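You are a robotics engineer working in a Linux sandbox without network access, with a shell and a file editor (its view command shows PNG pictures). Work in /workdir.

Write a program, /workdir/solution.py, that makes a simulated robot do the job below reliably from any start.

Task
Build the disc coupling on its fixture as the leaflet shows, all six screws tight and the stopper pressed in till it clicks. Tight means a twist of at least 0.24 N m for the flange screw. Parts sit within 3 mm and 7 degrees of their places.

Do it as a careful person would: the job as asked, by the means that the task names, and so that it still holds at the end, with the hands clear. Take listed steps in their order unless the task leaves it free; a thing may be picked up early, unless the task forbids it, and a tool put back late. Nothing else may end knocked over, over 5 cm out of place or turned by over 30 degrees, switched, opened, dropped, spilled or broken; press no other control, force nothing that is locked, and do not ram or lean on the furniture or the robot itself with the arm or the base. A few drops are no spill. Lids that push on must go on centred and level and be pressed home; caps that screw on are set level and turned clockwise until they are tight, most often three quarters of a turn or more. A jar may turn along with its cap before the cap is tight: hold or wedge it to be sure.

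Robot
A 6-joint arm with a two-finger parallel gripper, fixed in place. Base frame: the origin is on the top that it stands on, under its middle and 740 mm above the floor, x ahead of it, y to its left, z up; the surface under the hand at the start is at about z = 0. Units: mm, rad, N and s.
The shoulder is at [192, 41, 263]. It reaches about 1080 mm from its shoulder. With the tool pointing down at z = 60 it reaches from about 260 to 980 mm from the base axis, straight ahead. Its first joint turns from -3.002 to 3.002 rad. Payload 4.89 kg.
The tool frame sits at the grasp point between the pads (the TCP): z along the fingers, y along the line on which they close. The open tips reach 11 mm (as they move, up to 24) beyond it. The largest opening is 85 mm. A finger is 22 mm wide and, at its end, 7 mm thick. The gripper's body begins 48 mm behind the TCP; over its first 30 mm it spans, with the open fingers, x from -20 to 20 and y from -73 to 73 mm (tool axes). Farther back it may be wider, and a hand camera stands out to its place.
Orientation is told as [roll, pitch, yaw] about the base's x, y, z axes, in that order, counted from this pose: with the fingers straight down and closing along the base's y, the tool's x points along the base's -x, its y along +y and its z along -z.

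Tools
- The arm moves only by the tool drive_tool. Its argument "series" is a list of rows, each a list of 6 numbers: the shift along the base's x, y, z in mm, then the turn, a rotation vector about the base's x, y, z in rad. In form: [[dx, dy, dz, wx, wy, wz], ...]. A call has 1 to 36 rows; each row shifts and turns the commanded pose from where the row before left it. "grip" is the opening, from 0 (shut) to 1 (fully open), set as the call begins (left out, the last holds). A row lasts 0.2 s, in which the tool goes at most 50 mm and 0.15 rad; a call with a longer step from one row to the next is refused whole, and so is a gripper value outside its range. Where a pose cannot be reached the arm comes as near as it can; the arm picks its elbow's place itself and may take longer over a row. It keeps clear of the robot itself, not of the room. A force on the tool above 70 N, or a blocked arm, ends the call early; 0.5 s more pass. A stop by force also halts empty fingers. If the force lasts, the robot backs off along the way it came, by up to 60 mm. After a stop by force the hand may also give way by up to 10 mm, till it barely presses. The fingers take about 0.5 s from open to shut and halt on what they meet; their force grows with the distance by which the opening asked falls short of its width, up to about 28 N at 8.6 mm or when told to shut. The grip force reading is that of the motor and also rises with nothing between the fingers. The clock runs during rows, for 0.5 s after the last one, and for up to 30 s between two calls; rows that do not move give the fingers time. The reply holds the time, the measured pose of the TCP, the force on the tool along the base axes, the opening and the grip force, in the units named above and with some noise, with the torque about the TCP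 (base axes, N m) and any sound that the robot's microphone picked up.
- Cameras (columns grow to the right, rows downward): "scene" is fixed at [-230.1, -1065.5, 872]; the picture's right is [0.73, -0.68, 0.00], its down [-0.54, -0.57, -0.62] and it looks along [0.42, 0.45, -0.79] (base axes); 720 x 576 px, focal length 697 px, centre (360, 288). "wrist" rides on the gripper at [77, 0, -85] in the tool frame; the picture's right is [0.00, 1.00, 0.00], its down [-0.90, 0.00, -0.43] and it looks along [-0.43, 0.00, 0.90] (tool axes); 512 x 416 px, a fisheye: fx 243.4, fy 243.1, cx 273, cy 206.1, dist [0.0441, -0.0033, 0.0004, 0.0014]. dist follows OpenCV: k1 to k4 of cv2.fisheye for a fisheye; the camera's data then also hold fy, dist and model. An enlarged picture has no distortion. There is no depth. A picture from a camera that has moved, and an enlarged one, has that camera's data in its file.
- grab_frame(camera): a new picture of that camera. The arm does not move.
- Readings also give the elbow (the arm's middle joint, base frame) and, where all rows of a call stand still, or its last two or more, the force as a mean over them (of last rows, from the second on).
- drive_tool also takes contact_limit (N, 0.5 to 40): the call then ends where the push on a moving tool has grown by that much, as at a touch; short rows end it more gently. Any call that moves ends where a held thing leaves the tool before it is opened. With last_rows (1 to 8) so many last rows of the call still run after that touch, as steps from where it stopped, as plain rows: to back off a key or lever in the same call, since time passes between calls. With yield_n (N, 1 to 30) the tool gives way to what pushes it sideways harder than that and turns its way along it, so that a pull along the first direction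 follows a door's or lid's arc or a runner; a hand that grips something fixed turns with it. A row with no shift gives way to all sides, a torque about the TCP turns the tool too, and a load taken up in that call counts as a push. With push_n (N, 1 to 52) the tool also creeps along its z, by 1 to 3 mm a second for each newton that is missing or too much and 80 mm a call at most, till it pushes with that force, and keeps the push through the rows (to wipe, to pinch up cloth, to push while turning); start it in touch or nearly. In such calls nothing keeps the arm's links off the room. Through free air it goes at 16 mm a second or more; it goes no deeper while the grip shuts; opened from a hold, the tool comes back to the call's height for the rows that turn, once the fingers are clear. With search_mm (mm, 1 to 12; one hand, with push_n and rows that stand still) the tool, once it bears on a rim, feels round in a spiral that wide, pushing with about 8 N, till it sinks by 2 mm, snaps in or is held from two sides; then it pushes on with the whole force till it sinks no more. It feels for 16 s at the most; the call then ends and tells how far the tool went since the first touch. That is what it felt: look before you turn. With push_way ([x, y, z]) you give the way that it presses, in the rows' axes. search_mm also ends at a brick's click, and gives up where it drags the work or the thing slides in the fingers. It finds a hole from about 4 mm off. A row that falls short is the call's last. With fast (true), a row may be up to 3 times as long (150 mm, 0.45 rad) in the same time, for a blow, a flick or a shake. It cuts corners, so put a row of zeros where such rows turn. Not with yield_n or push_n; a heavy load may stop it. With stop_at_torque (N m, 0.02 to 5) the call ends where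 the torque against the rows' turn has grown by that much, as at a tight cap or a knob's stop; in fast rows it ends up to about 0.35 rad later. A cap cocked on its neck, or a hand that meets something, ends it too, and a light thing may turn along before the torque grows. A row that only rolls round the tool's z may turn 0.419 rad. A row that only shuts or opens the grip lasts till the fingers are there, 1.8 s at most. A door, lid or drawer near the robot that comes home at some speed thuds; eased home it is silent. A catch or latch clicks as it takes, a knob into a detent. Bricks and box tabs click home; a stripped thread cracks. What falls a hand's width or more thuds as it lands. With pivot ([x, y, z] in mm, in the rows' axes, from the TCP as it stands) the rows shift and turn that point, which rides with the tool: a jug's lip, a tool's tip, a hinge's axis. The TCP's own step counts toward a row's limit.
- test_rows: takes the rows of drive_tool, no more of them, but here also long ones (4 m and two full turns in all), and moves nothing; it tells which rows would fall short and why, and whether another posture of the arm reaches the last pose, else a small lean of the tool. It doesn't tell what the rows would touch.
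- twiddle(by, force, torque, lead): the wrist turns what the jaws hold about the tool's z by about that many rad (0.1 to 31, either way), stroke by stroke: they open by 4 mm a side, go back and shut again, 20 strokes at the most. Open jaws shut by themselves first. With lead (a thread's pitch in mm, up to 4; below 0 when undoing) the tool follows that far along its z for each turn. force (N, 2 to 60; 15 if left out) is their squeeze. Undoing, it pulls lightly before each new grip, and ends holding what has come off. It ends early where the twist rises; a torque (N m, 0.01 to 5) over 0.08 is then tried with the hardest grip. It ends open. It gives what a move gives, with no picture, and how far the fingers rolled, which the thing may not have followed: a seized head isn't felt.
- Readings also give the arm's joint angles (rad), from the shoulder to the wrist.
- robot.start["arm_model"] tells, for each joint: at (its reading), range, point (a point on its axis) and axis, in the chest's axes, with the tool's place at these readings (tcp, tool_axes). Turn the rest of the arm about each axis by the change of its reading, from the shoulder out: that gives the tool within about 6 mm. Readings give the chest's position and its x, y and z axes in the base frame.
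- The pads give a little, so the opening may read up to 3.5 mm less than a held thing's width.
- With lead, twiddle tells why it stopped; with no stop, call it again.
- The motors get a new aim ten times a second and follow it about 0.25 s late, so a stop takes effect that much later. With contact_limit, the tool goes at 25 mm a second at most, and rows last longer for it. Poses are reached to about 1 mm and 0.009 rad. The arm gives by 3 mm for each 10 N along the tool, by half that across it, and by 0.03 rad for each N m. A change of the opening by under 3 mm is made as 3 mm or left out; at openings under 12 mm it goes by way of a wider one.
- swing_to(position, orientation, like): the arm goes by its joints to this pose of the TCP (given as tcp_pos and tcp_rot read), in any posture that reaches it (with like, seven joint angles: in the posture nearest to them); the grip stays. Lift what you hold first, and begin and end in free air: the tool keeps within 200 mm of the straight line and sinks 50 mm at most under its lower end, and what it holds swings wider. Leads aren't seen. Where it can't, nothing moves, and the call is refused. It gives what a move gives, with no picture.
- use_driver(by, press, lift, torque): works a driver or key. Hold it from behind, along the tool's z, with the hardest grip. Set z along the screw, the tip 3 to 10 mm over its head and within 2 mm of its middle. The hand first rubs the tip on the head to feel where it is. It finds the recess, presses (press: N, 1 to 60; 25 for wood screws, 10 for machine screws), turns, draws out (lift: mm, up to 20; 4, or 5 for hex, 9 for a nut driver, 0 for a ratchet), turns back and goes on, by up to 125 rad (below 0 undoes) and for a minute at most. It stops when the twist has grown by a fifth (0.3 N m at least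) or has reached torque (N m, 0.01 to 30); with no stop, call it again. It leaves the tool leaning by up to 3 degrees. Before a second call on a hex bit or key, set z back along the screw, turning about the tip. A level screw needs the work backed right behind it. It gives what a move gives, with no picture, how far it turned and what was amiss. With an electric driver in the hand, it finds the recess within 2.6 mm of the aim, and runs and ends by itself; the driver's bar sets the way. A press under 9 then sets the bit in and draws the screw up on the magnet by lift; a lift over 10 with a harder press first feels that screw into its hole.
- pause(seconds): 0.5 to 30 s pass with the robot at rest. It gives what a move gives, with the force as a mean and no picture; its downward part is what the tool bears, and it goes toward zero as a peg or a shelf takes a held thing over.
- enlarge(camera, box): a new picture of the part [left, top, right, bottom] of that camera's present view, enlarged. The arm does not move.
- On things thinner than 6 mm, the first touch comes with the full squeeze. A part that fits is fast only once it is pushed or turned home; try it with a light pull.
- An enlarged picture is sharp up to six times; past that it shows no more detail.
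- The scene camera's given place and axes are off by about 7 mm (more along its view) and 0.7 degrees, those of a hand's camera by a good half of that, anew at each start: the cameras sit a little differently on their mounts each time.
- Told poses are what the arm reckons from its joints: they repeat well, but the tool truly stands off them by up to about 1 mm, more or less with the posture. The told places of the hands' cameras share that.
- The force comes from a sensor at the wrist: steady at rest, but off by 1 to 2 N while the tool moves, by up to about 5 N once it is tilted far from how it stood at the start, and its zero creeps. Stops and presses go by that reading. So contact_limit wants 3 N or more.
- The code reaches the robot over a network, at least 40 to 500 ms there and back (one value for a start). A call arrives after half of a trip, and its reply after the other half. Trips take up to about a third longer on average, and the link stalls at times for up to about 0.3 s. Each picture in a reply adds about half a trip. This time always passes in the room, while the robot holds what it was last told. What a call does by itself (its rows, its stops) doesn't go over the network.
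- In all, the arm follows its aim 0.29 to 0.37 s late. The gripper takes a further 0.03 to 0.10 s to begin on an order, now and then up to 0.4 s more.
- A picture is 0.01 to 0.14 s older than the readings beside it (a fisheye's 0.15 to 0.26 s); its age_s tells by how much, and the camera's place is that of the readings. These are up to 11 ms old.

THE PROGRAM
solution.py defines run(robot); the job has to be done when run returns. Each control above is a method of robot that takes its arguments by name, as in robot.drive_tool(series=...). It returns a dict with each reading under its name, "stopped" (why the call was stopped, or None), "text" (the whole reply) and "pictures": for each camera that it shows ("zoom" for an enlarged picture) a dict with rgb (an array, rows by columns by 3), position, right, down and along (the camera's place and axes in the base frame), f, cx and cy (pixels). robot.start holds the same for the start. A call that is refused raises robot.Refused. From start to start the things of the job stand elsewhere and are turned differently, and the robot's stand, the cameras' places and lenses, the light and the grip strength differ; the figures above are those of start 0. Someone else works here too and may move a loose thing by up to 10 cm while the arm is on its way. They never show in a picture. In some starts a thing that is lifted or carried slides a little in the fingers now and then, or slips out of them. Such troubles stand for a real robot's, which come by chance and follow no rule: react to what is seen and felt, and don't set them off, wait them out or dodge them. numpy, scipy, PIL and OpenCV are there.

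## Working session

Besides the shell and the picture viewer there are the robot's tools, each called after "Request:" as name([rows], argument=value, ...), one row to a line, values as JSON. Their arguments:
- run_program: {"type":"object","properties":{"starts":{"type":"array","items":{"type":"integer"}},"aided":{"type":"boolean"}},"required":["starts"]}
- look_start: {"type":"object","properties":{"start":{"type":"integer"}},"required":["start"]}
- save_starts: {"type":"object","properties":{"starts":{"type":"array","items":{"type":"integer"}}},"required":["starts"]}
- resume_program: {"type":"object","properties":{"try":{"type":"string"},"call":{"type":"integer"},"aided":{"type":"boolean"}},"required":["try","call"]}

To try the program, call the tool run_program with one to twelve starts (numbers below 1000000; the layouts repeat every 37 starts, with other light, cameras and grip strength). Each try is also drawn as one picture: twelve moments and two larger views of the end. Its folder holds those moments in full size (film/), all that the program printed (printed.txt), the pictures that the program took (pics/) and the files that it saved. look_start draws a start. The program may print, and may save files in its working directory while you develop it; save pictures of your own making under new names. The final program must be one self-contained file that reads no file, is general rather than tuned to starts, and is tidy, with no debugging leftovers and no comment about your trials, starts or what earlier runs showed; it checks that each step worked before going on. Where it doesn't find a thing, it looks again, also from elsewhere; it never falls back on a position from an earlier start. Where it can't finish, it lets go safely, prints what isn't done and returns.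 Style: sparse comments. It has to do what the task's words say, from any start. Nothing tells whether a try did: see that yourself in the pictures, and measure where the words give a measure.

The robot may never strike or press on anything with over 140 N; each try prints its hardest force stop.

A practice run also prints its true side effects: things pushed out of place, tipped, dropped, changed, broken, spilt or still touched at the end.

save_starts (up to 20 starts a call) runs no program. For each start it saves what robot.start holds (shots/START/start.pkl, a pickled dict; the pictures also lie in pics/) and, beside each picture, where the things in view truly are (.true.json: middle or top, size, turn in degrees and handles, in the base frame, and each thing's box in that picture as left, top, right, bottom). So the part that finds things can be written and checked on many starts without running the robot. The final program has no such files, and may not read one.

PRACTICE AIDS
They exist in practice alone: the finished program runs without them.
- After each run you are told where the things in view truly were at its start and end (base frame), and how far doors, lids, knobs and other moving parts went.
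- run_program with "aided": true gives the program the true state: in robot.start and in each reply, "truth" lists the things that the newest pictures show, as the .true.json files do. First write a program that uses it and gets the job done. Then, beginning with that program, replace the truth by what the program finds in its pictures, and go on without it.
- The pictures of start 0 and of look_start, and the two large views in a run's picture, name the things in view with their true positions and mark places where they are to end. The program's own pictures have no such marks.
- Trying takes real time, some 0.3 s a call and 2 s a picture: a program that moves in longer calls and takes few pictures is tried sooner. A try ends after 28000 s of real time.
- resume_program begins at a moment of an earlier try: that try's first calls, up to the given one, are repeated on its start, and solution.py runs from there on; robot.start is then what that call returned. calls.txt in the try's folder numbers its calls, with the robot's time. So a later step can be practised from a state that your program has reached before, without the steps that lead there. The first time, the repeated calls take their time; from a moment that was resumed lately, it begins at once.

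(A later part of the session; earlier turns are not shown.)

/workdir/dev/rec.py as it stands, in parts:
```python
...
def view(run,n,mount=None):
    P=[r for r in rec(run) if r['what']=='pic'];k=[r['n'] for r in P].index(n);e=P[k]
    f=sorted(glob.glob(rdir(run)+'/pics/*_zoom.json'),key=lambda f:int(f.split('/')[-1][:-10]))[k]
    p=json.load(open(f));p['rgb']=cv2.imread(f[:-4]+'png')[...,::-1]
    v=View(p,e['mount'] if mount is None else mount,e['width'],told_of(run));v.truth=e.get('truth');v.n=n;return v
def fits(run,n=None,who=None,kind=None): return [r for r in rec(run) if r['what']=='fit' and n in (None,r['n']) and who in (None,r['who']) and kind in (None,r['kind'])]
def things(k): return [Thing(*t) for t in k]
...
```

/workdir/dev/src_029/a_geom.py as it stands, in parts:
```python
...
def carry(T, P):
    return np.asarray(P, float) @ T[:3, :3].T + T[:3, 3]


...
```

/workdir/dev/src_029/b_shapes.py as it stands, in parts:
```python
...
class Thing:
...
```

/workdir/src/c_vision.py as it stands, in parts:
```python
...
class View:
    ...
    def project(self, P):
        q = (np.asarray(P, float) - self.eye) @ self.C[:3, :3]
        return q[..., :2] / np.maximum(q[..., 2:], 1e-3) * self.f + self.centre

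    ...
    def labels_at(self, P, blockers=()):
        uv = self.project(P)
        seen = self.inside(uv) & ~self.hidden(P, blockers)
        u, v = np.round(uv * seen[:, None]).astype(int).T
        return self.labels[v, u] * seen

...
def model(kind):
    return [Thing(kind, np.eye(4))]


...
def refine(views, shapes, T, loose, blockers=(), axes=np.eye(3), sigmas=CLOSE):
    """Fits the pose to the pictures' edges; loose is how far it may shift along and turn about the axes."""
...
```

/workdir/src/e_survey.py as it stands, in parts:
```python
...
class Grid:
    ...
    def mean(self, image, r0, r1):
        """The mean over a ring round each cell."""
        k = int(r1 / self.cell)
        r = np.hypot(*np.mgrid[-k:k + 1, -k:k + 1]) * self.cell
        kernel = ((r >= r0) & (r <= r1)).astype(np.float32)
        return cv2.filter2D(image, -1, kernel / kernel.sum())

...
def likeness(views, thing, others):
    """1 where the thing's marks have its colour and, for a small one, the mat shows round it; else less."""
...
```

```bash
cd /workdir; cat src/c_vision.py; cat src/e_survey.py
```

```text
# ---------------------------------------------------------------- pictures and model fitting

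# How far, in pixels, each round of a fit looks for an edge.
FAR, CLOSE = (5, 4, 3, 2, 2, 1.5, 1.5), (8, 6, 5, 4, 3, 2, 2, 1.5, 1.5)


def camera_pose(picture):
    u, _, v = np.linalg.svd(np.column_stack([picture[k] for k in ('right', 'down', 'along')]))
    return frame(picture['position'], u @ v)


class View:
    """An enlarged wrist picture; mount is where the camera truly sits on the tool, told where it is said to."""

    def __init__(self, picture, mount, width, told):
        self.rgb = np.ascontiguousarray(picture['rgb'][..., :3], np.uint8)
        self.size = np.array(self.rgb.shape[1::-1])
        self.f = float(picture['f'])
        self.centre = np.array([picture['cx'], picture['cy']], float)
        self.tool = camera_pose(picture) @ inv(told)
        self.C, self.width = self.tool @ mount, width
        self.hand = Thing('hand', self.tool, hand_shape(width))
        self.mask = 1.0

    @property
    def eye(self):
        return self.C[:3, 3]

    def project(self, P):
        q = (np.asarray(P, float) - self.eye) @ self.C[:3, :3]
        return q[..., :2] / np.maximum(q[..., 2:], 1e-3) * self.f + self.centre

    def inside(self, uv, margin=0):
        return ((uv >= margin) & (uv <= self.size - 1 - margin)).all(-1)

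    def scale(self, point):
        """Pixels to the millimetre at a point."""
        return self.f / np.maximum((point - self.eye) @ self.C[:3, 2], 1.0)

    def hidden(self, P, blockers):
        hidden = np.zeros(len(P), bool)
        lifted = P + 0.8 * unit(self.eye - P)
        for thing in filter(None, [*blockers, self.hand]):
            local = inv(thing.T)
            hidden |= thing.shape.hides(carry(local, lifted), carry(local, self.eye), 0.4 * (thing is self.hand))
        return hidden

    @cached_property
    def labels(self):
        """The colour class of each pixel, judged against the green mat."""
        L = np.log(cv2.GaussianBlur(self.rgb.astype(np.float32), (0, 0), 1.5) + 6)
        green, warm, value = L[..., 1] - (L[..., 0] + L[..., 2]) / 2, L[..., 0] - L[..., 2], L.mean(2)
        mat = (green > 0.11) & (green < 0.25) & (np.abs(warm) < 0.3)
        green0, warm0, value0 = (np.median(x[mat]) for x in (green, warm, value)) if mat.mean() > 0.03 \
            else (0.15, 0.0, np.median(value))
        glare = L[..., 0] > np.log(252)
        classes = {RED: (green < -0.25) & (warm > 0.3), WARM: warm > warm0 + 0.5 - 0.3 * glare,
                   BLUE: warm < warm0 - 0.5, DARK: value < value0 - 0.9,
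                   MAT: (np.abs(green - green0) < 0.42 * green0) & (np.abs(warm - warm0) < 0.2)}
        return np.select(list(classes.values()), list(classes), GREY).astype(np.uint8)

    @cached_property
    def open_labels(self):
        """The labels without the part of the picture that the open fingers reach into."""
        v, u = np.mgrid[:self.size[1], :self.size[0]]
        a, b, c = MOUNT[:3, :3].T @ [1.0, 0.0, 0.66]
        return self.labels * (a * (u - self.centre[0]) + b * (v - self.centre[1]) + c * self.f > 0)

    def labels_at(self, P, blockers=()):
        uv = self.project(P)
        seen = self.inside(uv) & ~self.hidden(P, blockers)
        u, v = np.round(uv * seen[:, None]).astype(int).T
        return self.labels[v, u] * seen

    @property
    @lru_cache(8)
    def tone(self):
        """The picture with its darks stretched, so that edges count alike in light and shade."""
        return np.sqrt(cv2.GaussianBlur(self.rgb.astype(np.float32), (0, 0), 0.9) + 6) * 20

    def slopes(self):
        dx, dy = (cv2.Sobel(self.tone, cv2.CV_32F, *d, scale=0.125) for d in ((1, 0), (0, 1)))
        return [(a * b).sum(2) for a, b in ((dx, dx), (dx, dy), (dy, dy))]

    @cached_property
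    def grain(self):
        xx, _, yy = self.slopes()
        return max(2.0, 3.2 * float(np.sqrt(np.median(xx + yy))))

    @lru_cache(8)
    def oriented(self, blur):
        """For eight directions, how near each pixel is to an edge that runs across it."""
        (xx, xy, yy), maps = self.slopes(), []
        for a in np.arange(8) * np.pi / 8:
            across = xx * float(np.cos(a) ** 2) + xy * float(np.sin(2 * a)) + yy * float(np.sin(a) ** 2)
            edge = cv2.blur(np.maximum(3 * across - 2 * (xx + yy), 0) / (xx + yy + self.grain ** 2), (3, 3))
            edge = cv2.dilate(edge * self.mask, np.ones((2 * blur + 1,) * 2, np.uint8))
            maps.append((cv2.GaussianBlur(edge, (0, 0), 0.5 + 0.6 * blur) * 255).astype(np.uint8))
        return np.pad(np.stack(maps), ((0, 0), (1, 1), (1, 1)))

    def pass_over(self, things):
        """Keeps the edges of these things out of all searches."""
        View.oriented.cache_clear()
        self.mask = np.ones(self.rgb.shape[:2], np.float32)
        P, uv, normal, _ = traced(self, things, np.eye(4))
        for u, along, scale in zip(uv, normal[:, ::-1] * [-1, 1], self.scale(P)):
            ends = [tuple(map(int, (u + side * scale * along).round())) for side in (-1, 1)]
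            cv2.line(self.mask, *ends, 0, int(3 + scale))

    def edge_offsets(self, uv, normal, sigma):
        """For each point, the offset to the likeliest edge along its normal, and that edge's strength."""
        reach = int(3 * sigma) + 3
        s = np.arange(-reach, reach + 1)
        along = normal[:, ::-1] * [-1, 1]
        Q = uv[:, None, None] + s[:, None, None] * normal[:, None, None] + \
            np.array([[-2.0], [0.0], [2.0]]) * along[:, None, None]
        profile = sample(self.tone, Q).mean(2)
        g = np.linalg.norm(profile[:, 2:] - profile[:, :-2], axis=2) / 2
        a, b, c = g[:, :-2], g[:, 1:-1], g[:, 2:]
        peak = (b > a) & (b >= c)
        offset = s[2:-2] + np.where(peak, 0.5 * (a - c) / np.minimum(a - 2 * b + c, -1e-6), 0)
        strength = peak * b ** 2 / (b ** 2 + (0.7 * self.grain) ** 2)
        liking = strength * np.sqrt(b / (b.max(1, keepdims=True) + 1e-6)) * np.exp(-0.5 * (offset / sigma) ** 2)
        best = np.arange(len(uv)), liking.argmax(1)
        return offset[best], strength[best]


def fisheye(q, dist):
    r = np.maximum(np.linalg.norm(q[..., :2], axis=-1, keepdims=True), 1e-9)
    t = np.arctan2(r, q[..., 2:])
    return q[..., :2] / r * t * (1 + sum(k * t ** (2 * i + 2) for i, k in enumerate(dist)))


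def sample(image, uv):
    flat_uv = np.asarray(uv, np.float32).reshape(-1, 2)
    rows = -(-len(flat_uv) // 1024) or 1
    grid = np.resize(flat_uv if len(flat_uv) else np.zeros((1, 2), np.float32), (rows, 1024, 2))
    out = cv2.remap(image, grid, None, cv2.INTER_LINEAR, borderMode=cv2.BORDER_REPLICATE)
    return out.reshape(rows * 1024, -1)[:len(flat_uv)].reshape(np.shape(uv)[:-1] + image.shape[2:])


def traced(view, shapes, T, blockers=()):
    """The visible edge points of things placed in frame T: world points, pixels, normals, weights."""
    found = []
    for thing in shapes:
        pose = T @ thing.T
        P, way, weight = thing.shape.outline(carry(inv(pose), view.eye))
        P, way = carry(pose, P), way @ pose[:3, :3].T
        uv = view.project(P)
        keep = view.inside(uv, 4)
        others = [Thing(o.kind, T @ o.T, o.shape) for o in shapes if o is not thing]
        keep[keep] = ~view.hidden(P[keep], others + list(blockers))
        along = unit(view.project(P[keep] + 0.1 * way[keep]) - uv[keep])
        found.append((P[keep], uv[keep], along[:, ::-1] * [-1, 1], weight[keep]))
    return [np.concatenate(part) for part in zip(*found)]


def model(kind):
    return [Thing(kind, np.eye(4))]


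def search(view, shapes, poses, reach, blockers=(), blur=2, keep=1, ways=np.eye(3)[:2]):
    """Slides each pose along two ways within reach (mm); gives the best as (score, pose)."""
    maps, found = view.oriented(blur), [(0.0, poses[0])]
    for T in poses:
        P, uv, normal, weight = traced(view, shapes, T, blockers)
        if len(P) < 12:
            continue
        middle = P.mean(0)
        every = max(1, len(P) // 160)
        P, uv, normal, weight = P[::every], uv[::every], normal[::every], weight[::every]
        step = 1.2 * blur / view.scale(middle)
        g = np.arange(-np.ceil(reach / step), np.ceil(reach / step) + 1) * step
        d = np.stack(np.meshgrid(g, g), -1).reshape(-1, 2)
        d = d[np.linalg.norm(d, axis=1) <= reach + step]
        slope = np.stack([view.project(P + e) - uv for e in ways])
        at = np.clip(uv + 1.5 + (d @ slope.reshape(2, -1)).reshape(len(d), -1, 2), 0, view.size + 1).astype(int)
        bins = np.round(np.arctan2(normal[:, 1], normal[:, 0]) * 8 / np.pi).astype(int) % 8
        score = maps[bins, at[..., 1], at[..., 0]] @ weight / (weight.sum() + 3) / 255
        k = score.argmax()
        found.append((float(score[k]), shifted(T, d[k] @ ways)))
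    return sorted(found, key=lambda f: -f[0])[:keep]


def measured(view, shapes, T, blockers, sigma):
    """Edge points, their pixels' slopes to a shift, and the offsets, strengths and weights of the edges found."""
    P, uv, normal, weight = traced(view, shapes, T, blockers)
    G = np.column_stack([((view.project(P + 0.01 * e) - uv) * normal).sum(1) / 0.01 for e in np.eye(3)])
    return (P, G, *view.edge_offsets(uv, normal, sigma), weight)


def solved(rows, prior, away, sigma):
    """One robust least-squares step, and the share of the outline that then lies on edges."""
    J, offset, strength, weight = (np.concatenate(part) for part in zip(*rows))
    d = np.zeros(len(away))
    for _ in range(4):
        w = weight * strength / (1 + ((offset - J @ d) / (0.6 * sigma)) ** 2) ** 2
        d = np.linalg.solve(J.T @ (J * w[:, None]) + prior, J.T @ (w * offset) - prior @ away)
    return d, float(weight @ (strength * (np.abs(offset - J @ d) < 2.0)) / (weight.sum() + 3))


def refine(views, shapes, T, loose, blockers=(), axes=np.eye(3), sigmas=CLOSE):
    """Fits the pose to the pictures' edges; loose is how far it may shift along and turn about the axes."""
    anchor = T
    stiffness = np.kron(np.eye(2), axes.T) / np.maximum(loose, 1e-5)[:, None]
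    score = 0.0
    for sigma in sigmas:
        rows = [(np.hstack([G, np.cross(P - T[:3, 3], G)]), *rest)
                for P, G, *rest in (measured(view, shapes, T, blockers, sigma) for view in views)]
        if sum(len(row[1]) for row in rows) < 12:
            return T, 0.0
        d, score = solved(rows, 6.0 * stiffness.T @ stiffness, gap(anchor, T), sigma)
        T = nudged(T, d)
    return T, score


def calibrated(mount, pad_views, sights, sigmas):
    """The camera's mount that best explains the finger pads and the (thing, views) pairs on the table."""
    loose = np.r_[[4.0] * 3, [0.008] * 3, [100.0, 100.0, 1.0] * len(sights)]
    for sigma in sigmas:
        pairs = [(view, -1, Thing('pads', view.tool, pad_shape(view.width))) for view in pad_views]
        pairs += [(view, k, thing) for k, (thing, views) in enumerate(sights) for view in views]
        rows = []
        for view, k, thing in pairs:
            view.C = view.tool @ mount
            P, G, offset, strength, weight = measured(view, [thing], np.eye(4), (), sigma)
            J, R = np.zeros((len(P), len(loose))), view.tool[:3, :3]
            J[:, :6] = -np.hstack([G @ R, np.cross(P - view.eye, G) @ R])
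            if k >= 0:
                J[:, 6 + 3 * k:9 + 3 * k] = np.column_stack([G[:, :2], np.cross(P - thing.T[:3, 3], G)[:, 2]])
            rows.append((J, offset, strength, weight))
        away = np.r_[gap(MOUNT, mount), np.zeros(len(loose) - 6)]
        d, score = solved(rows, np.diag(6.0 / loose ** 2), away, sigma)
        mount = nudged(mount, d[:6])
        for (thing, _), (x, y, yaw) in zip(sights, d[6:].reshape(-1, 3)):
            thing.T = nudged(thing.T, np.array([x, y, 0, 0, 0, yaw]))
    return mount, score


def mount_from(views):
    """The camera's mount that best explains pictures of the finger pads."""
    starts = []
    for view in views[:2]:
        pads, poses = Thing('pads', np.eye(4), pad_shape(view.width)), [view.tool @ frame(UP * z) for z in range(-16, 17)]
        starts += [inv(T) @ view.C for _, T in search(view, [pads], poses, 17, (), 3, 6, view.tool[:3, :2].T)]
    return max((calibrated(mount, views, [], (6, 4, 3, 2)) for mount in starts), key=lambda fit: fit[1])[0]


# ---------------------------------------------------------------- finding things

class Grid:
    """Square cells on the table, round the origin of frame T and along its axes."""

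    def __init__(self, T, cell, half=750.0):
        self.cell, self.n = cell, int(2 * half / cell)
        self.T = T @ frame([-half, -half, -T[2, 3]])
        i, j = np.mgrid[:self.n, :self.n]
        self.points = carry(self.T, np.dstack([j, i, 0 * i]) * cell)

    def thrown(self, view, image, z):
        """The image as it lies on the level z."""
        lens = np.array([[view.f, 0, view.centre[0]], [0, view.f, view.centre[1]], [0, 0, 1]])
        plane = np.column_stack([self.T[:3, :2] * self.cell, self.T[:3, 3] + UP * z - view.eye])
        return cv2.warpPerspective(image, lens @ view.C[:3, :3].T @ plane, (self.n, self.n),
                                   flags=cv2.INTER_NEAREST | cv2.WARP_INVERSE_MAP)

    def mean(self, image, r0, r1):
        """The mean over a ring round each cell."""
        k = int(r1 / self.cell)
        r = np.hypot(*np.mgrid[-k:k + 1, -k:k + 1]) * self.cell
        kernel = ((r >= r0) & (r <= r1)).astype(np.float32)
        return cv2.filter2D(image, -1, kernel / kernel.sum())

    def cell_of(self, P):
        return carry(inv(self.T), P)[:, :2] / self.cell

    def within(self, point, radius):
        return np.hypot(self.points[..., 0] - point[0], self.points[..., 1] - point[1]) < radius

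    def footprint(self, thing, margin, levels=None):
        """The cells within margin of the thing at any of these levels."""
        near = self.within(thing.middle, thing.shape.radius + margin)
        levels = np.arange(0, thing.corners[:, 2].max() + 3, 6.0) if levels is None else np.array(levels)
        near[near] = (thing.distance(self.points[near] + levels[:, None, None] * UP) < margin).any(0)
        return near


# For each kind: colours, their level, a ring that shows them, a ring that does not, the turn that repeats it.
SIGNS = {'fixture': ((GREY, WARM), 9, (0, 50), (70, 95), TAU),
         'rack': ((WARM,), 23, (0, 68), (86, 100), TAU / 2),
         'holder': ((GREY, DARK, RED), 30, (0, 28), (45, 60), TAU / 4),
         'thick hub': ((GREY,), 14, (14, 44), (49, 58), TAU / 3),
         'thin hub': ((BLUE,), 8, (14, 44), (49, 58), TAU / 3),
         'disc': ((GREY, DARK, WARM), 12, (24, 40), (0, 16), TAU / 3),
         'stopper': ((WARM,), 15, (0, 11), (16, 22), 0),
         'screw': ((DARK,), 8, (0, 7), (22, 30), TAU),
         'bush': ((GREY,), 11, (4, 9), (13, 18), 0)}
# How a small part lies on its side: the tilt of its axis, and a point on the axis with its height.
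LYING = {'screw': (1.36, -3.0, 8.0), 'bush': (TAU / 4, 8.0, 9.5), 'stopper': (TAU / 4, 12.5, 13.0)}
< truncated lines 302-384 >
..., view))
    for _, view in sorted(rated, key=lambda r: -r[0]):
        if all(norm(view.eye - other.eye) > 20 for other in chosen):
            chosen.append(view)
    return chosen[:count]


def fitted(views, kind, poses, reach, others, loose, keep=3):
    """The best fit of edges and colours that starts from these poses, as (score, thing)."""
    fits, near = [], views[0].scale(poses[0][:3, 3]) > 3.5
    for _, T in search(views[0], model(kind), poses, reach, others, 5 if near else 2 + (reach > 15), keep):
        T, score = refine(views, model(kind), T, np.array(loose), others, sigmas=CLOSE if near else FAR)
        fits.append((score * likeness(views, Thing(kind, T), others), Thing(kind, T)))
    return max(fits, key=lambda fit: fit[0])


def hunted(views, thing, spread, reach, others, axes=np.eye(3), count=400):
    """The best fit within a spread of shifts and turns, each round drawing new poses nearer to the best ones."""
    chance, view, centred = np.random.default_rng(0), views[0], frame(-thing.shape.middle)
    shapes, poses, near = [Thing(thing.kind, centred)], [thing.T @ inv(centred)], view.scale(thing.middle)
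    for share in (1, 0.45, 0.2):
        jolts = (chance.normal(size=(int(count * share ** 0.7), 2, 3)) * np.reshape(spread, (2, 3)) * share) @ axes.T
        poses += [nudged(poses[k % len(poses)], d.ravel()) for k, d in enumerate(jolts)]
        blur = int(np.clip(near * (0.8 + share), 2, 8))
        poses = [T for _, T in search(view, shapes, poses, reach if share == 1 else min(reach, 6), others, blur, 10)]
    fits = []
    for T in poses[:5]:
        T, score = refine(views, shapes, T, np.maximum(spread, [min(reach, 3)] * 2 + [0] * 4), others, axes)
        fit = Thing(thing.kind, T @ centred)
        fits.append((score * likeness(views, fit, others), fit))
    return max(fits, key=lambda fit: fit[0])


def best_rest(views, kind, point, others):
    """The likeliest way in which a thing of this kind rests near the point, the usual way tried first."""
    best, doubt = (-1.0, None), 0.12 if kind == 'bush' and views[0].scale(point) < 3.5 else 0.04
    for k, poses in enumerate(rest_poses(kind, point, others)):
        give = 0.12 if kind == 'screw' and k else 0.003
        loose = [9, 9, 0.3 + 15 * give, give, give, 0.3]
        score, thing = fitted(views, kind, poses, 6 + 0.35 * SIGNS[kind][2][1], others, loose)
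        best = max(best, (score - doubt * (k > 0), thing), key=lambda fit: fit[0])
        if best[0] > {'screw': 0.85, 'stopper': 1.0}.get(kind, 0.68):
            break
    return best


def beside(point, things, reach=110):
    return [t for t in things if t.distance(point[None])[0] < reach]


def clash(a, b):
    if a.kind == b.kind:
        return norm(a.middle - b.middle) < 14
    kinds = {a.kind, b.kind}
    return 'key' not in kinds and kinds != {'screw', 'rack'} and b.distance(a.middle[None])[0] < 1


def find(kind, views, grid, known, count, odds):
    """Things of a kind beside those that are known, the best first; odds weighs each cell of the grid."""
    if kind == 'key':
        return find_key(views, grid, known, odds)
    colours, level, inner, outer, _ = SIGNS[kind]
    hits, seen = np.zeros((2, grid.n, grid.n), np.float32)
    for labels in (grid.thrown(view, view.open_labels, level) for view in views):
        hits += np.isin(labels, colours)
        seen += labels > 0
    share = hits / np.maximum(seen, 1)
    for thing in known:
        if kind != 'screw' or thing.kind != 'fixture':
            share[grid.footprint(thing, 1.5, [min(level, thing.corners[:, 2].max() - 1)])] = 0
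    response = (grid.mean(share, *inner) - grid.mean(share, *outer)) * odds
    found = []

    def keep(score, thing):
        score *= sample(odds, grid.cell_of(thing.middle[None]))[0]
        if score > 0.36 and not any(clash(thing, other) for other in known):
            rivals = [fit for fit in found if clash(thing, fit[1])]
            if all(score > fit[0] for fit in rivals):
                found[:] = [fit for fit in found if fit not in rivals] + [(score, thing)]
    for rack in [t for t in known if t.kind == 'rack' and kind == 'screw']:
        for hole in carry(rack.T, RACK_HOLES):
            chosen = best_views(views, hole, 20, 3)
            if chosen:
                keep(*fitted(chosen, kind, [frame(hole + UP * 10)], 3, beside(hole, known), [2, 2, 2, .05, .05, 1e-3]))
    for _ in range(2 * count + (6 if inner[1] < 20 else 2)):
        at = np.unravel_index(response.argmax(), response.shape)
        if response[at] < 0.15 or sum(score > 0.75 for score, _ in found) >= count:
            break
        point = grid.points[at]
        response[grid.within(point, max(inner[1] + 4, 18))] = 0
        chosen = best_views(views, point + UP * level, inner[1] + 14, 3)
        if chosen:
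            keep(*best_rest(chosen, kind, point, beside(point, known)))
    found.sort(key=lambda fit: -fit[0])
    if kind in WIDE and not (found and found[0][0] > 0.75):
        places = [t.middle for _, t in found[:1]] + [t.middle for t in known if t.kind in ('fixture', 'rack')]
        return find_leaning(kind, views, known, places) or found[:1]
    return found[:count]


def top_of(things, P):
    """The height of the highest of these things over each point."""
    top = 0 * P[..., 0]
    for thing in things:
        for z in np.arange(0.5, min(thing.corners[:, 2].max(), 100)):
            top[(thing.distance(P * [1, 1, 0] + UP * z) < 0) & (top < z)] = z + 0.5
    return top


def find_leaning(kind, views, known, places):
    """A wide part that rests on other things near one of the places, in a list that may be empty."""
    for place in places:
        others, chosen = beside(place, known), best_views(views, place, 80, 3)
        if chosen:
            z = 8 + 0.6 * top_of(others, place + ring(30, 0)).mean()
            score, thing = hunted(chosen, Thing(kind, flat(*place[:2], z)), [0, 0, 12, 0.14, 0.14, 0.7], 75, others)
            if score > 0.7:
                return [(score, thing)]
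    return []


def find_perched(kind, views, base, known, slots):
    """Fits (score, thing) of a small part that lies on the base, on what is built there or in one of the slots."""
    chance, view, others = np.random.default_rng(0), views[0], beside(base.middle, known)
    view.pass_over(others)
    rests = [T for group in rest_poses(kind, np.zeros(3), []) for T in group * (16 // len(group) or 1)]
    rests += [frame(UP * 4)] * 8 * (kind == 'screw')
    P = carry(base.T, chance.uniform(base.shape.lo, base.shape.hi, (1500, 3))) * [1, 1, 0]
    P[:, 2] = np.sort(top_of(others, P[:, None] + ring(5, 0, 5)))[:, 3]
    poses = [nudged(rests[k % len(rests)], np.r_[p, chance.normal(size=3) * 0.15]) for k, p in enumerate(P)]
    fits = [fitted(views, kind, [T], 2, others, [1, 1, 2, 0.05, 0.05, 1e-3]) for T in slots]
    tried, alike = [], [t for t in others if t.kind == kind]
    for _, T in search(view, model(kind), poses, 10, others, 3, 300):
        thing = Thing(kind, T)
        if len(tried) < 8 and likeness(views, thing, others) > 0.5 and not any(clash(thing, t) for t in tried + alike):
            tried.append(thing)
            fits.append(hunted(views, thing, [0, 0, 4, 0.2, 0.2, 0.2], 4, others, count=120))
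    return [fit for fit in fits if not any(clash(fit[1], t) for t in alike)]


def red_patch(view, point):
    """The pixels of the large red patches near a point."""
    red = cv2.morphologyEx((view.labels == RED).astype(np.uint8), cv2.MORPH_OPEN, np.ones((3, 3), np.uint8))
    uv = np.argwhere(red)[:, ::-1]
    uv = uv[np.linalg.norm(uv - view.project(point), axis=1) < 85 * view.scale(point)]
    patch = ndimage.label(red)[0][uv[:, 1], uv[:, 0]]
    sizes = np.bincount(patch, minlength=1)
    return uv[sizes[patch] > 0.1 * sizes.max()]


def key_misfit(view, patch, R, tips):
    """For many poses of the key: how ill the handle fills the red patch, and the shaft the dark streak."""
    (balls, r), ways = SHAPES['key'].cushions[0], ring(1, 0, 16)[:, :2].T
    P = np.vstack([balls, UP * 81]) @ R.transpose(0, 2, 1) + tips[:, None]
    scale = view.scale(P)[..., None]
    off = ((view.project(P) @ ways + r * scale).max(1) - (patch @ ways).max(0)) / scale.mean(1)
    shaft = np.array([-16, -11, -7, 0, 3, 7, 12, 20, 30, 40, 50, 60, 70])
    uv = view.project(tips[:, None] + R[:, None, :, 2] * shaft[:, None])
    u, v = np.clip(uv.round().astype(int), 0, view.size - 1).T
    wrong = (np.isin(view.labels[v, u].T, (DARK, RED)) != (shaft >= 0)) & view.inside(uv)
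    return np.log1p(np.abs(off)).mean(1) + wrong.mean(1)


def key_fit(views, T, along, spread, others, axes=np.eye(3)):
    """The key's pose as (score, thing), sought within a spread of shifts and turns about a place on its axis."""
    patches = [(view, red_patch(view, carry(T, UP * KEY_GRIP))) for view in views]
    patches = [(view, patch) for view, patch in patches if len(patch) > 150]
    chance, spread, d = np.random.default_rng(0), np.array(spread), np.zeros((1, 6))
    pivot = T @ frame(UP * along)
    for share in (1, 1, 0.5, 0.25, 0.12, 0.06, 0.03):
        d = np.vstack([d, chance.choice(d, 3000) * (share < 1) + chance.normal(size=(3000, 6)) * spread * share])
        R = Rotation.from_rotvec(d[:, 3:] @ axes.T).as_matrix() @ T[:3, :3]
        tips = pivot[:3, 3] + d[:, :3] @ axes.T - R[:, :, 2] * along
        cost = sum(key_misfit(*seen, R, tips) for seen in patches) + 0.1 * np.maximum(-tips[:, 2], 0)
        d = d[np.argsort(cost + 0.004 * ((d / spread) ** 2).sum(1))[:30]]
    shapes, fits = [Thing('key', frame(-UP * along))], []
    for start, give in ((pivot, 0.007), (nudged(pivot, (d[0].reshape(2, 3) @ axes.T).ravel()), 0.1)):
        T, score = refine(views, shapes, start, np.minimum(spread, [3, 3, 3, give, give, 0.1]), others, axes, FAR)
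        key = Thing('key', T @ shapes[0].T)
        fits.append((score * likeness(views, key, others), key))
    return fits[1] if fits[1][0] > fits[0][0] + 0.03 else fits[0]


def key_rest(views, point, others):
    """The best of all poses of the key that have its handle near the point."""
    view = views[0]
    ray = view.C[:3, :3] @ np.r_[red_patch(view, point).mean(0) - view.centre, view.f]
    point = view.eye + ray * (point - view.eye)[2] / ray[2]
    fits = [key_fit(views, frame(point - UP * KEY_GRIP), KEY_GRIP, [3, 3, 30, 1, 1, 1], others, swing(UP, -ray))]
    for a in np.arange(4) * TAU / 4:
        T = fits[0][1].T @ frame(UP * KEY_GRIP, turn([a, 0, 0])) @ frame(-UP * KEY_GRIP)
        fits.append(key_fit(views, T, KEY_GRIP, [2, 2, 6, 0.15, 0.15, 0.15], others))
    return max(fits, key=lambda fit: fit[0])


def find_key(views, grid, known, odds):
    """The key, where pictures from two spots or more agree on something red."""
    levels, found, votes = np.arange(12, 110, 15.0), [], 0
    for view in views:
        signs = np.select([view.open_labels == RED, view.open_labels > 0], [1, -1]).astype(np.float32)
        votes += np.array([grid.thrown(view, signs, z) for z in levels])
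    votes = np.array([grid.mean(layer, 0, 6) * odds for layer in votes])
    for _ in range(3):
        k, *at = np.unravel_index(votes.argmax(), votes.shape)
        point = grid.points[tuple(at)] + UP * levels[k]
        chosen = [view for view in best_views(views, point, 60, 3) if len(red_patch(view, point)) > 150]
        if votes.max() > 0.6 and len(chosen) > 1:
            score, key = key_rest(chosen, point, beside(point, known))
            if score > 0.6 and sample(odds, grid.cell_of(carry(key.T, UP[None] * KEY_GRIP)))[0] > 0:
                found.append((score, key))
        votes[:, grid.within(point, 90)] = 0
    return sorted(found, key=lambda fit: -fit[0])[:1]


def held_key(view, key, others):
    """The key's (score, pose) in the hand; the pads keep its handle, or else its shaft, flat between them."""
    by_shaft = view.width < 10
    along = carry(inv(key.T) @ view.tool, UP * tip_reach(view.width))[2] if by_shaft else KEY_GRIP
    hold = inv(view.tool) @ key.T @ frame(UP * along)
    axis = hold[:3, 2 if by_shaft else np.abs(hold[1, :3]).argmax()]
    hold = frame(hold[:3, 3] * [1, 0, 1], swing(axis, axis * ([1, 0, 1] if by_shaft else [0, 1, 0])) @ hold[:3, :3])
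    T, spread, axes = view.tool @ hold @ frame(-UP * along), [6, 0.3, 6, 0.003, 0.2, 0.003], view.tool[:3, :3]
    if by_shaft:
        spread, axes = [1.5, 0.3, 6, 0.003, 0.05, 0.25], np.column_stack([np.cross(axes[:, 1], T[:3, 2]), axes[:, 1], T[:3, 2]])
    score, key = key_fit([view], T, along, spread, others, axes)
    return score, key.T


def held_part(view, thing, others):
    """A part's (score, pose) in the hand. A picture hardly tells its distance, so a slide is sought along the pads."""
    shapes, (_, closing, along) = model(thing.kind), view.tool[:3, :3].T
    across = unit(np.cross(closing, thing.middle - view.eye))
    axes, loose = np.column_stack([across, closing, np.cross(across, closing)]), np.array([1, .3, .2, .01, .02, .01])
    best, score = refine([view], shapes, thing.T, loose, others, axes)
    if score < 0.72 and thing.kind in WIDE:
        axes = np.column_stack([np.cross(closing, thing.T[:3, 2]), closing, thing.T[:3, 2]])
        rival, fit = hunted([view], thing, [2, 0.5, 3, 0.03, 0.12, 0.15], 5, others, axes)
        return (rival, fit.T) if rival > score + 0.05 else (score, best)
    if score < 0.65:
        pivot = carry(thing.T, UP * GRASPS[thing.kind][2])
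        poses = [frame(pivot, turn(closing * a)) @ frame(-pivot) @ thing.T for a in np.arange(-8, 9) * 0.05]
        for _, T in search(view, shapes, poses, 8, others, 5, 3, np.array([along, 0.1 * closing])):
            T, rival = refine([view], shapes, T, loose, others, axes)
            if rival > score + 0.15:
                best, score = T, rival
    return score, best


LEVELS = np.array([10.0, 20.0, 35.0, 60.0, 100.0, 140.0, 200.0, 280.0])


def heights_seen(views, grid):
    """For each cell, the lowest level at which some picture looks through it onto the mat."""
    mats = [cv2.erode((view.labels == MAT).astype(np.uint8), np.ones((7, 7), np.uint8)) for view in views]
    height = np.full((grid.n, grid.n), LEVELS[-1])
    for z in np.r_[LEVELS[-2::-1], 0]:
        height[sum(grid.thrown(view, mat, z) for view, mat in zip(views, mats)) > 0] = z
    return height


def find_leaflet(height, grid):
    """The board that leans back behind the fixture; the grid's x points to the front."""
    mid = grid.n // 2
    edge = mid - int(np.median((height[mid - 15:mid + 15, mid::-1] == LEVELS[-1]).argmax(1)))
    runs = ndimage.label(height[:, edge - 2] > 0)[0]
    rows = np.flatnonzero(runs == np.median(runs[mid - 15:mid + 15]))
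    shape, half = Shape(), (np.ptp(rows) + 1) * grid.cell / 2
    shape.prism(rectangle(half, 150, (0, 150)), -70, 0, (half, 150), (0, 150))
    foot = np.array([edge + 0.5, rows.mean(), 0]) * grid.cell
    return Thing('leaflet', grid.T @ frame(foot, turn([0, -0.49, 0]) @ np.eye(3)[[2, 0, 1]]), shape.close())
```

```bash
cd /workdir/dev; cat rec.py; python lg.py 30:196 495 640 | cut -c1-170 | head -90
```

```text
from lib import *
from functools import lru_cache
def rdir(run): return '/workdir/runs/'+(run if 'start' in run else '%03d_start%s'%(int(run.split(':')[0]),run.split(':')[1]))
@lru_cache(None)
def rec(run): return pickle.load(open(rdir(run)+'/rec.pkl','rb'))
def told_of(run): return nudged(MOUNT,np.array([-1.77,0,3.48,0,0,0])) if run in ('28:133','028_start133') else MOUNT
def view(run,n,mount=None):
    P=[r for r in rec(run) if r['what']=='pic'];k=[r['n'] for r in P].index(n);e=P[k]
    f=sorted(glob.glob(rdir(run)+'/pics/*_zoom.json'),key=lambda f:int(f.split('/')[-1][:-10]))[k]
    p=json.load(open(f));p['rgb']=cv2.imread(f[:-4]+'png')[...,::-1]
    v=View(p,e['mount'] if mount is None else mount,e['width'],told_of(run));v.truth=e.get('truth');v.n=n;return v
def fits(run,n=None,who=None,kind=None): return [r for r in rec(run) if r['what']=='fit' and n in (None,r['n']) and who in (None,r['who']) and kind in (None,r['kind'])]
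def things(k): return [Thing(*t) for t in k]
def label(im,s):
    cv2.putText(im,s,(3,14),0,0.5,(0,0,0),3);cv2.putText(im,s,(3,14),0,0.5,(255,255,255),1);return im
def sheet(ims,out,cols=3,h=420):
    ims=[cv2.resize(i,(int(i.shape[1]*h/i.shape[0]),h),interpolation=cv2.INTER_AREA) for i in ims];rows=[np.hstack(ims[i:i+cols]) for i in range(0,len(ims),cols)];w=max(r.shape[1] for r in rows)
    cv2.imwrite('/workdir/v/'+out+'.png',np.vstack([np.pad(r,((0,0),(0,w-r.shape[1]),(0,0))) for r in rows]))
if __name__=='__main__':
    ims=[];run=None;h=420;cols=3
    for a in sys.argv[1:]:
        if ':' in a: run=a;continue
        if a[0]=='h': h=int(a[1:]);continue
        if a[0]=='c': cols=int(a[1:]);continue
        n=int(a.rstrip('r'));v=view(run,n);im=overlay(v,model('bush'),frame([0,0,5000]),gain=1.2);s=''
        for f in ([] if a[-1]=='r' else fits(run,n)[-1:]):
            overlay(v,model(f['kind']),f['T'],things(f['others']),im=im,col=(0,255,0) if f['kind']=='key' else (0,0,255));s='%s %.2f'%(f['who'],f['score'])
        ims.append(label(im,'%s #%d %s'%(run,n,s)))
    sheet(ims,'o',cols,h)
#495 t885 go[11 grip=0.38] [206.5 -454.5 65.6] j6 1.20 F[-1 0 -0.8] Tz0.05 w32.5
(fit_part) screw 0.85 [-0.24 0.27 -0.02] [0 0 0.003]
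#497 t887 take[3] [206 -453.8 47.5] j6 1.20 F[-1 0 -1] Tz0.06 w32.5
#498 t889 take[5 cl=5] [206.4 -454 27.8] j6 1.20 F[-1 0 -0.4] Tz0.05 w32.5
#499 t890 grip[3 grip=0.00] [206.4 -454 27.8] j6 1.19 F[-1 0 -0.6] Tz0.02 w17.7
#500 t892 rise[5] [206.1 -453.9 73.5] j6 1.19 F[-2 0 -1.7] Tz0.04 w17.7
< take None hold [-2.4 0 21.2] y179.9 z[-0.716 -0.003 -0.698]
< fetch True
> check_hold
(check_hold) screw 0.79 [0.62 0.11 0.01] [0 0.006 0.001]
< check_hold True hold [-1.9 -0.1 21.6] y179.9 z[-0.712 -0.002 -0.703]
> insert <thin hub [208.8 -601.5 57.7] y-2.5> [173.8 -600 82.7] y12.5 16.00 2.50
#502 t901 go[36] [157.7 -604 122.7] j6 -2.27 F[-2 0 -1.2] Tz0.08 w17.7
#503 t902 go[2] [157.8 -603.8 122.8] j6 -2.27 F[-2 0 -1.4] Tz0.05 w17.7
> check_hold
(check_hold) screw 0.76 [0.02 0 -0.01] [-0.002 0.002 0]
< check_hold True hold [-1.9 -0.1 21.6] y179.9 z[-0.713 0 -0.701]
(refit) thin hub 0.90 [0.28 0.99 0.42] [0 0 0.003]
#506 t904 insert[2] [158 -602.7 122.6] j6 -2.27 F[-2 0 -1.3] Tz0.05 w17.7
> lower [174.1 -599.1 83.1] y12.7 16.00
#507 t906 lower[3] [158.2 -602.6 117.4] j6 -2.27 F[-2 -1 -1.6] Tz0.04 w17.7
#508 t909 lower[12 cl=6] [158.2 -602.5 97.3] j6 -2.27 F[-2 0 -0.9] Tz0.04 w17.7
< lower 0.37
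> stands_upright
(refit) screw 0.67 [0.04 0.17 -0.25] [-0.005 -0.015 0]
< stands_upright True
< insert True
#510 t911 grip[3 grip=0.34] [158.2 -602.5 97.3] j6 -2.27 F[-2 0 -0.9] Tz-0.01 w29.6
#511 t913 rise[4] [157.7 -603 138.8] j6 -2.27 F[-2 0 -1.5] Tz0.02 w29.6
> confirm <screw [174.5 -598.9 83.4] y12.7 z[0.003 0 1]> <thin hub [208.8 -601.5 57.7] y-2.5> [173.8 -600 69.9] y12.5
(refit) thin hub 0.78 [1.13 1.25 0.07] [0 0 -0.006]
(refit) screw 0.71 [-0.26 -0.09 -0.09] [0.001 -0.006 0]
< confirm True
< persist <screw [175 -598.6 70] y12.2>
> persist  fitting a screw 14
> fetch screw [72]
> take <screw [223.8 -724.8 8.6] y165.1 z[-0.945 0.252 0.209]> <grip lean52 w18/32 c14>
#514 t921 go[30 grip=0.38] [210 -720.9 62.6] j6 1.59 F[-1 0 -1] Tz0.02 w32.5
(fit_part) screw 0.15 [-0.48 0.35 -0.03] [0 0 0.006]
< take !! the screw is not where it was
< fetch !! the screw is not where it was
> look_about [232.9 -727.25 6.56]
#516 t928 go[23 grip=1.00] [239.2 -753.5 355.3] j6 -0.18 F[0 1 0.4] Tz0.04 w85.2
(take_stock) rack 0.97 [0.02 0 0.02] [0 -0.002 0]
(take_stock) key 0.20 [0.62 -0.44 0] [0.001 0.001 0.028]
(take_stock) holder 0.72 [0.29 -0.4 0.01] [0.001 0.001 -0.001]
(take_stock) stopper 0.97 [-0.06 -0.32 0] [0 0 0]
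found screw 0.69 [223.7 -724.8 8.6] y165.2 z[-0.945 0.25 0.209]
#523 t938 go[13] [204.9 -739.3 156] j6 1.18 F[0 0 0.5] Tz0.06 w85.2
#525 t943 go[23] [263.3 -725.2 156.2] j6 -1.54 F[0 1 0.2] Tz0.06 w85.2
(fit_part) screw 0.75 [-0.45 -0.3 -0.02] [0 0 -0.008]
(fit_part) screw 0.90 [-0.3 0.2 -0.03] [0 0 0.001]
#527 t947 go[12 grip=1.00] [217.5 -625.3 354.9] j6 -0.21 F[0 1 0.4] Tz0.05 w85.2
(take_stock) rack 0.97 [0.04 0.01 0.05] [0.001 -0.001 0.001]
(take_stock) holder 0.75 [0.25 -0.43 0.01] [0 0.002 -0.003]
(take_stock) stopper 0.88 [-0.04 -0.34 0] [-0.001 0 0]
(take_stock) screw 0.94 [0.31 -0.19 -0.04] [0 0.002 -0.001]
#534 t953 go[6 grip=1.00] [91.6 -522.3 355.1] j6 -0.26 F[-1 1 0.1] Tz0.06 w85.2
#541 t958 go[10 grip=1.00] [208.8 -829.9 363.8] j6 -0.16 F[0 0 1.2] Tz0.07 w85.2
#548 t962 go[10 grip=1.00] [326.5 -535.2 355.3] j6 -0.23 F[0 1 0.3] Tz0.07 w85.2
(take_stock) rack 0.97 [0.04 0.01 0.05] [0.001 -0.001 0.001]
(take_stock) holder 0.68 [0.27 -0.39 -0.02] [0.001 0 0]
(take_stock) stopper 0.96 [0.05 -0.24 0.01] [-0.001 0 0]
(take_stock) screw 0.93 [0.34 -0.09 0.02] [0 0.001 0.001]
found key 0.97 [206.8 -802.6 6.6] y-29.2 z[0.025 0.085 0.996]
key_fit 0.97 [206.4 -800.6 6] y-29.4 z[0.028 0.066 0.997]
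< look_about None
> fetch screw [72]
> take <screw [223.4 -724.6 8.6] y165.2 z[-0.946 0.249 0.209]> <grip lean52 w18/32 c14>
#555 t975 go[23 grip=0.38] [209.8 -721 62.8] j6 1.58 F[-1 1 -1.2] Tz-0.04 w32.5
(fit_part) screw 0.20 [-0.19 -0.02 -0.02] [0 0 0.002]
< take !! the screw is not where it was
< fetch !! the screw is not where it was
> look_about [232.57 -727.05 6.56]
#557 t981 go[22 grip=1.00] [239.1 -752.8 355.1] j6 -0.17 F[-1 1 0.5] Tz0.05 w84.8
(take_stock) rack 0.97 [-0.07 -0.06 0.01] [0.001 -0.002 0]
(take_stock) holder 0.79 [0.24 -0.39 0] [0.001 0 -0.004]
(take_stock) stopper 0.97 [-0.11 -0.31 0] [0 0 0]
(take_stock) key 0.90 [0.29 -5.18 0.02] [0.006 0.007 0.101]
found screw 0.52 [223.7 -724.8 8.6] y164.9 z[-0.944 0.254 0.209]
#564 t990 go[12] [205.1 -738.8 157] j6 1.18 F[0 0 0.2] Tz0.08 w84.8
#566 t996 go[23] [262.6 -725.5 156.3] j6 -1.54 F[0 1 0.6] Tz0.06 w84.8
(fit_part) screw 0.69 [-0.31 0.07 -0.02] [0 0 -0.005]
(fit_part) screw 0.92 [0.02 0.4 -0.03] [0 0 0.006]
#568 t1000 go[12 grip=1.00] [218.2 -624.7 355.2] j6 -0.21 F[0 1 0.4] Tz0.06 w84.8
(take_stock) rack 0.97 [0.03 -0.02 0.03] [0.001 -0.002 0.001]
(take_stock) holder 0.85 [0.16 -0.39 -0.01] [0.001 0.001 -0.008]
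(take_stock) stopper 0.86 [-0.06 -0.31 0] [-0.001 0 0]
(take_stock) key 0.94 [0.67 -5.17 -0.01] [0.008 0.006 0.103]
key_fit 0.94 [204.6 -799.1 4.9] y-24.6 z[0.057 -0.014 0.998]
```

```bash
cd /workdir/dev; python rec.py 30:196 515 515r 556 524 h450 c2; sed -n 50,138p ../src/e_survey.py
```

```text
         'screw': ((DARK,), 8, (0, 7), (22, 30), TAU),
         'bush': ((GREY,), 11, (4, 9), (13, 18), 0)}
# How a small part lies on its side: the tilt of its axis, and a point on the axis with its height.
LYING = {'screw': (1.36, -3.0, 8.0), 'bush': (TAU / 4, 8.0, 9.5), 'stopper': (TAU / 4, 12.5, 13.0)}


def lying(kind, point, head, tilt=None, rise=0.0):
    usual, along, height = LYING[kind]
    T = flat(point[0], point[1], height + rise, head) @ frame([0, 0, 0], turn([0, tilt or usual, 0]))
    return T @ frame(-along * UP)


def is_near_big(point, others):
    return any(t.distance(point[None])[0] < 24 for t in others if t.shape.radius > 30)


def rest_poses(kind, point, others):
    """Groups of poses in which a thing of this kind may rest at the point."""
    heads = np.arange(0, TAU, 0.2)
    if kind == 'screw':
        rests = [(None, 0)] + [(1.83, 1.5), (1.0, 6.0), (None, 9.0)] * is_near_big(point + UP * 6, others)
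        return [[lying(kind, point, head, *rest) for head in heads] for rest in rests] + \
            [[frame(point + UP * HEAD_TOP, DOWN)]]
    turns = np.arange(0, SIGNS[kind][4] or 0.01, 0.08)
    groups = [[flat(point[0], point[1], 0, a) for a in turns]]
    if kind in LYING:
        groups.append([lying(kind, point, head) for head in heads])
    if kind == 'stopper':
        groups += [[frame(point + UP * 18, DOWN)], [lying(kind, point, head, 1.15, 0.7) for head in heads]]
    return groups


def is_propped(screw, others):
    """True if something bears a lying screw both near its head and along its shank, and nothing passes through it."""
    along, r = np.r_[7, 1, -3:-28:-3], np.r_[6.5, 9, [3.8] * 9]
    axis = carry(screw.T, along[:, None] * UP)
    under, inside = (np.min([P[:, 2], *(t.distance(P) for t in others)], axis=0)
                     for P in (axis - (r[:, None] + 1.2) * UP, axis))
    return (under[:3] < 1.5).any() and (under[3:] < 1.5).any() and (inside > 0.5 * r - 2).all()


def buried(thing, others):
    """The share of a small part that would lie inside other things; a screw may stand in a hole of the rack."""
    P, shares = carry(thing.T, thing.shape.edges[:, :3]), [0.0]
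    for other in others:
        inside = other.distance(P) < -2
        if other.kind == 'rack':
            inside &= np.linalg.norm((P[:, None] - carry(other.T, RACK_HOLES))[..., :2], axis=2).min(1) > 7
        shares.append(inside.mean() * (other.kind != 'key'))
    return max(shares)


def likeness(views, thing, others):
    """1 where the thing's marks have its colour and, for a small one, the mat shows round it; else less."""
    def share(P, colours):
        seen = np.concatenate([view.labels_at(P, [thing] * (thing.kind != 'key') + others) for view in views])
        return (np.isin(seen, colours).sum() + 0.5) / ((seen > 0).sum() + 1)
    marks = carry(thing.T, thing.shape.marks)
    if thing.kind == 'bush' and abs(thing.T[2, 2]) < 0.5:
        # Its flanks mirror the mat, all but the side that faces the camera.
        marks = thing.middle + 10.5 * unit(views[0].eye - thing.middle) + ring(2.5, 0)
    like = min(1.0, 0.1 + 1.6 * share(marks, [thing.shape.colour]))
    if thing.shape.radius < 30 and thing.middle[2] < 20:
        r = thing.shape.radius + 8
        P = thing.middle + np.stack(np.meshgrid(*[np.linspace(-r, r, 17)] * 2, [0]), -1).reshape(-1, 3)
        like *= min(1.0, 0.3 + share(P[np.abs(thing.distance(P) - 7) < 3.5] * [1, 1, 0], [MAT]))
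    if thing.kind == 'screw' and abs(thing.T[2, 2]) < 0.8 and not is_propped(thing, others):
        like *= 0.75
    if thing.kind in LYING:
        like *= max(1 - 2.5 * buried(thing, others), 0.3)
    if thing.kind == 'stopper':
        # It is evenly bright, where a sleeve of the same colour has a dark bore.
        face = ~views[0].hidden(marks, [thing])
        red = sample(views[0].tone, views[0].project(marks[face] if face.sum() > 30 else marks))[:, 0]
        like *= min(1.0, np.mean(red > 0.66 * np.percentile(red, 90)) + 0.1) ** 2
    return like


def best_views(views, point, radius, count):
    """The views that show a place best, each from another spot."""
    rated, chosen = [], []
    for view in views:
        P = point + ring(radius, 0, 8)
        share = view.inside(view.project(P), 3)
        share = (share & ~view.hidden(P, ())).mean() if share.any() else 0
        if share > 0.45:
            rated.append((share ** 3 * min(view.scale(point), 2.0) * unit(view.eye - point)[2] ** 3, view))
    for _, view in sorted(rated, key=lambda r: -r[0]):
        if all(norm(view.eye - other.eye) > 20 for other in chosen):
```

View /workdir/v/o.png

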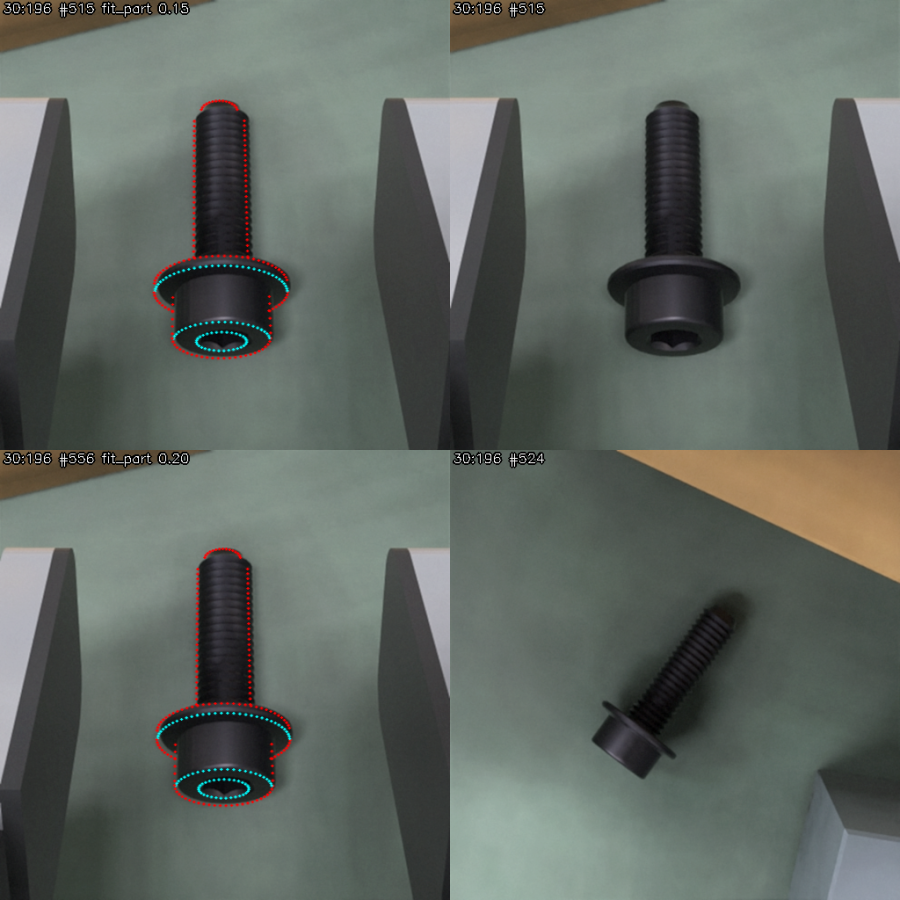

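```bash
cd /workdir/dev; cat > t90.py <<'E'
from rec import *
for n in (515,556,630,496):
    try: v=view('30:196',n)
    except Exception as e: print(n,e);continue
    f=fits('30:196',n)[-1];t=Thing('screw',f['T']);o=things(f['others'])
    T,s=refine([v],model('screw'),f['T'],np.array([1,1,.2,.01,.01,.05]),o)
    marks=carry(t.T,t.shape.marks)
    lab=v.labels_at(marks,[t]+o)
    L=np.log(cv2.GaussianBlur(v.rgb.astype(np.float32),(0,0),1.5)+6);val=L.mean(2)
    green=L[...,1]-(L[...,0]+L[...,2])/2;warm=L[...,0]-L[...,2]
    mat=(green>0.11)&(green<0.25)&(np.abs(warm)<0.3)
    uv=v.project(marks[lab>0]).round().astype(int)
    print(n,'edge',round(s,2),'like',round(likeness([v],t,o),2),'labels',np.bincount(lab,minlength=7),'mat share',mat.mean().round(2),'v0',np.median(val[mat]).round(2),'screw-v0',np.percentile(val[uv[:,1],uv[:,0]]-np.median(val[mat]),[10,50,90]).round(2),'green',np.median(green[uv[:,1],uv[:,0]]).round(2),np.median(green[mat]).round(2))
E
python t90.py; grep -n "RED, \|MAT" ../src/a_geom.py ../src/b_shapes.py | head; grep -n "marks" ../src/b_shapes.py
```

```text
515 edge 0.76 like 0.3 labels [21 18 20  5  0  0  0] mat share 0.04 v0 4.04 screw-v0 [-0.95 -0.61  0.02] green 0.05 0.12
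556 edge 0.75 like 0.38 labels [22 18 17  7  0  0  0] mat share 0.04 v0 4.06 screw-v0 [-1.01 -0.63 -0.04] green 0.06 0.12
630 edge 0.76 like 0.34 labels [21 17 20  6  0  0  0] mat share 0.04 v0 4.0 screw-v0 [-0.97 -0.67 -0.03] green 0.05 0.12
496 edge 0.85 like 1.0 labels [21 13  2 28  0  0  0] mat share 0.2 v0 4.82 screw-v0 [-1.74 -1.17 -0.55] green 0.07 0.12
../src/a_geom.py:13:UNSEEN, MAT, GREY, DARK, WARM, BLUE, RED = range(7)
```

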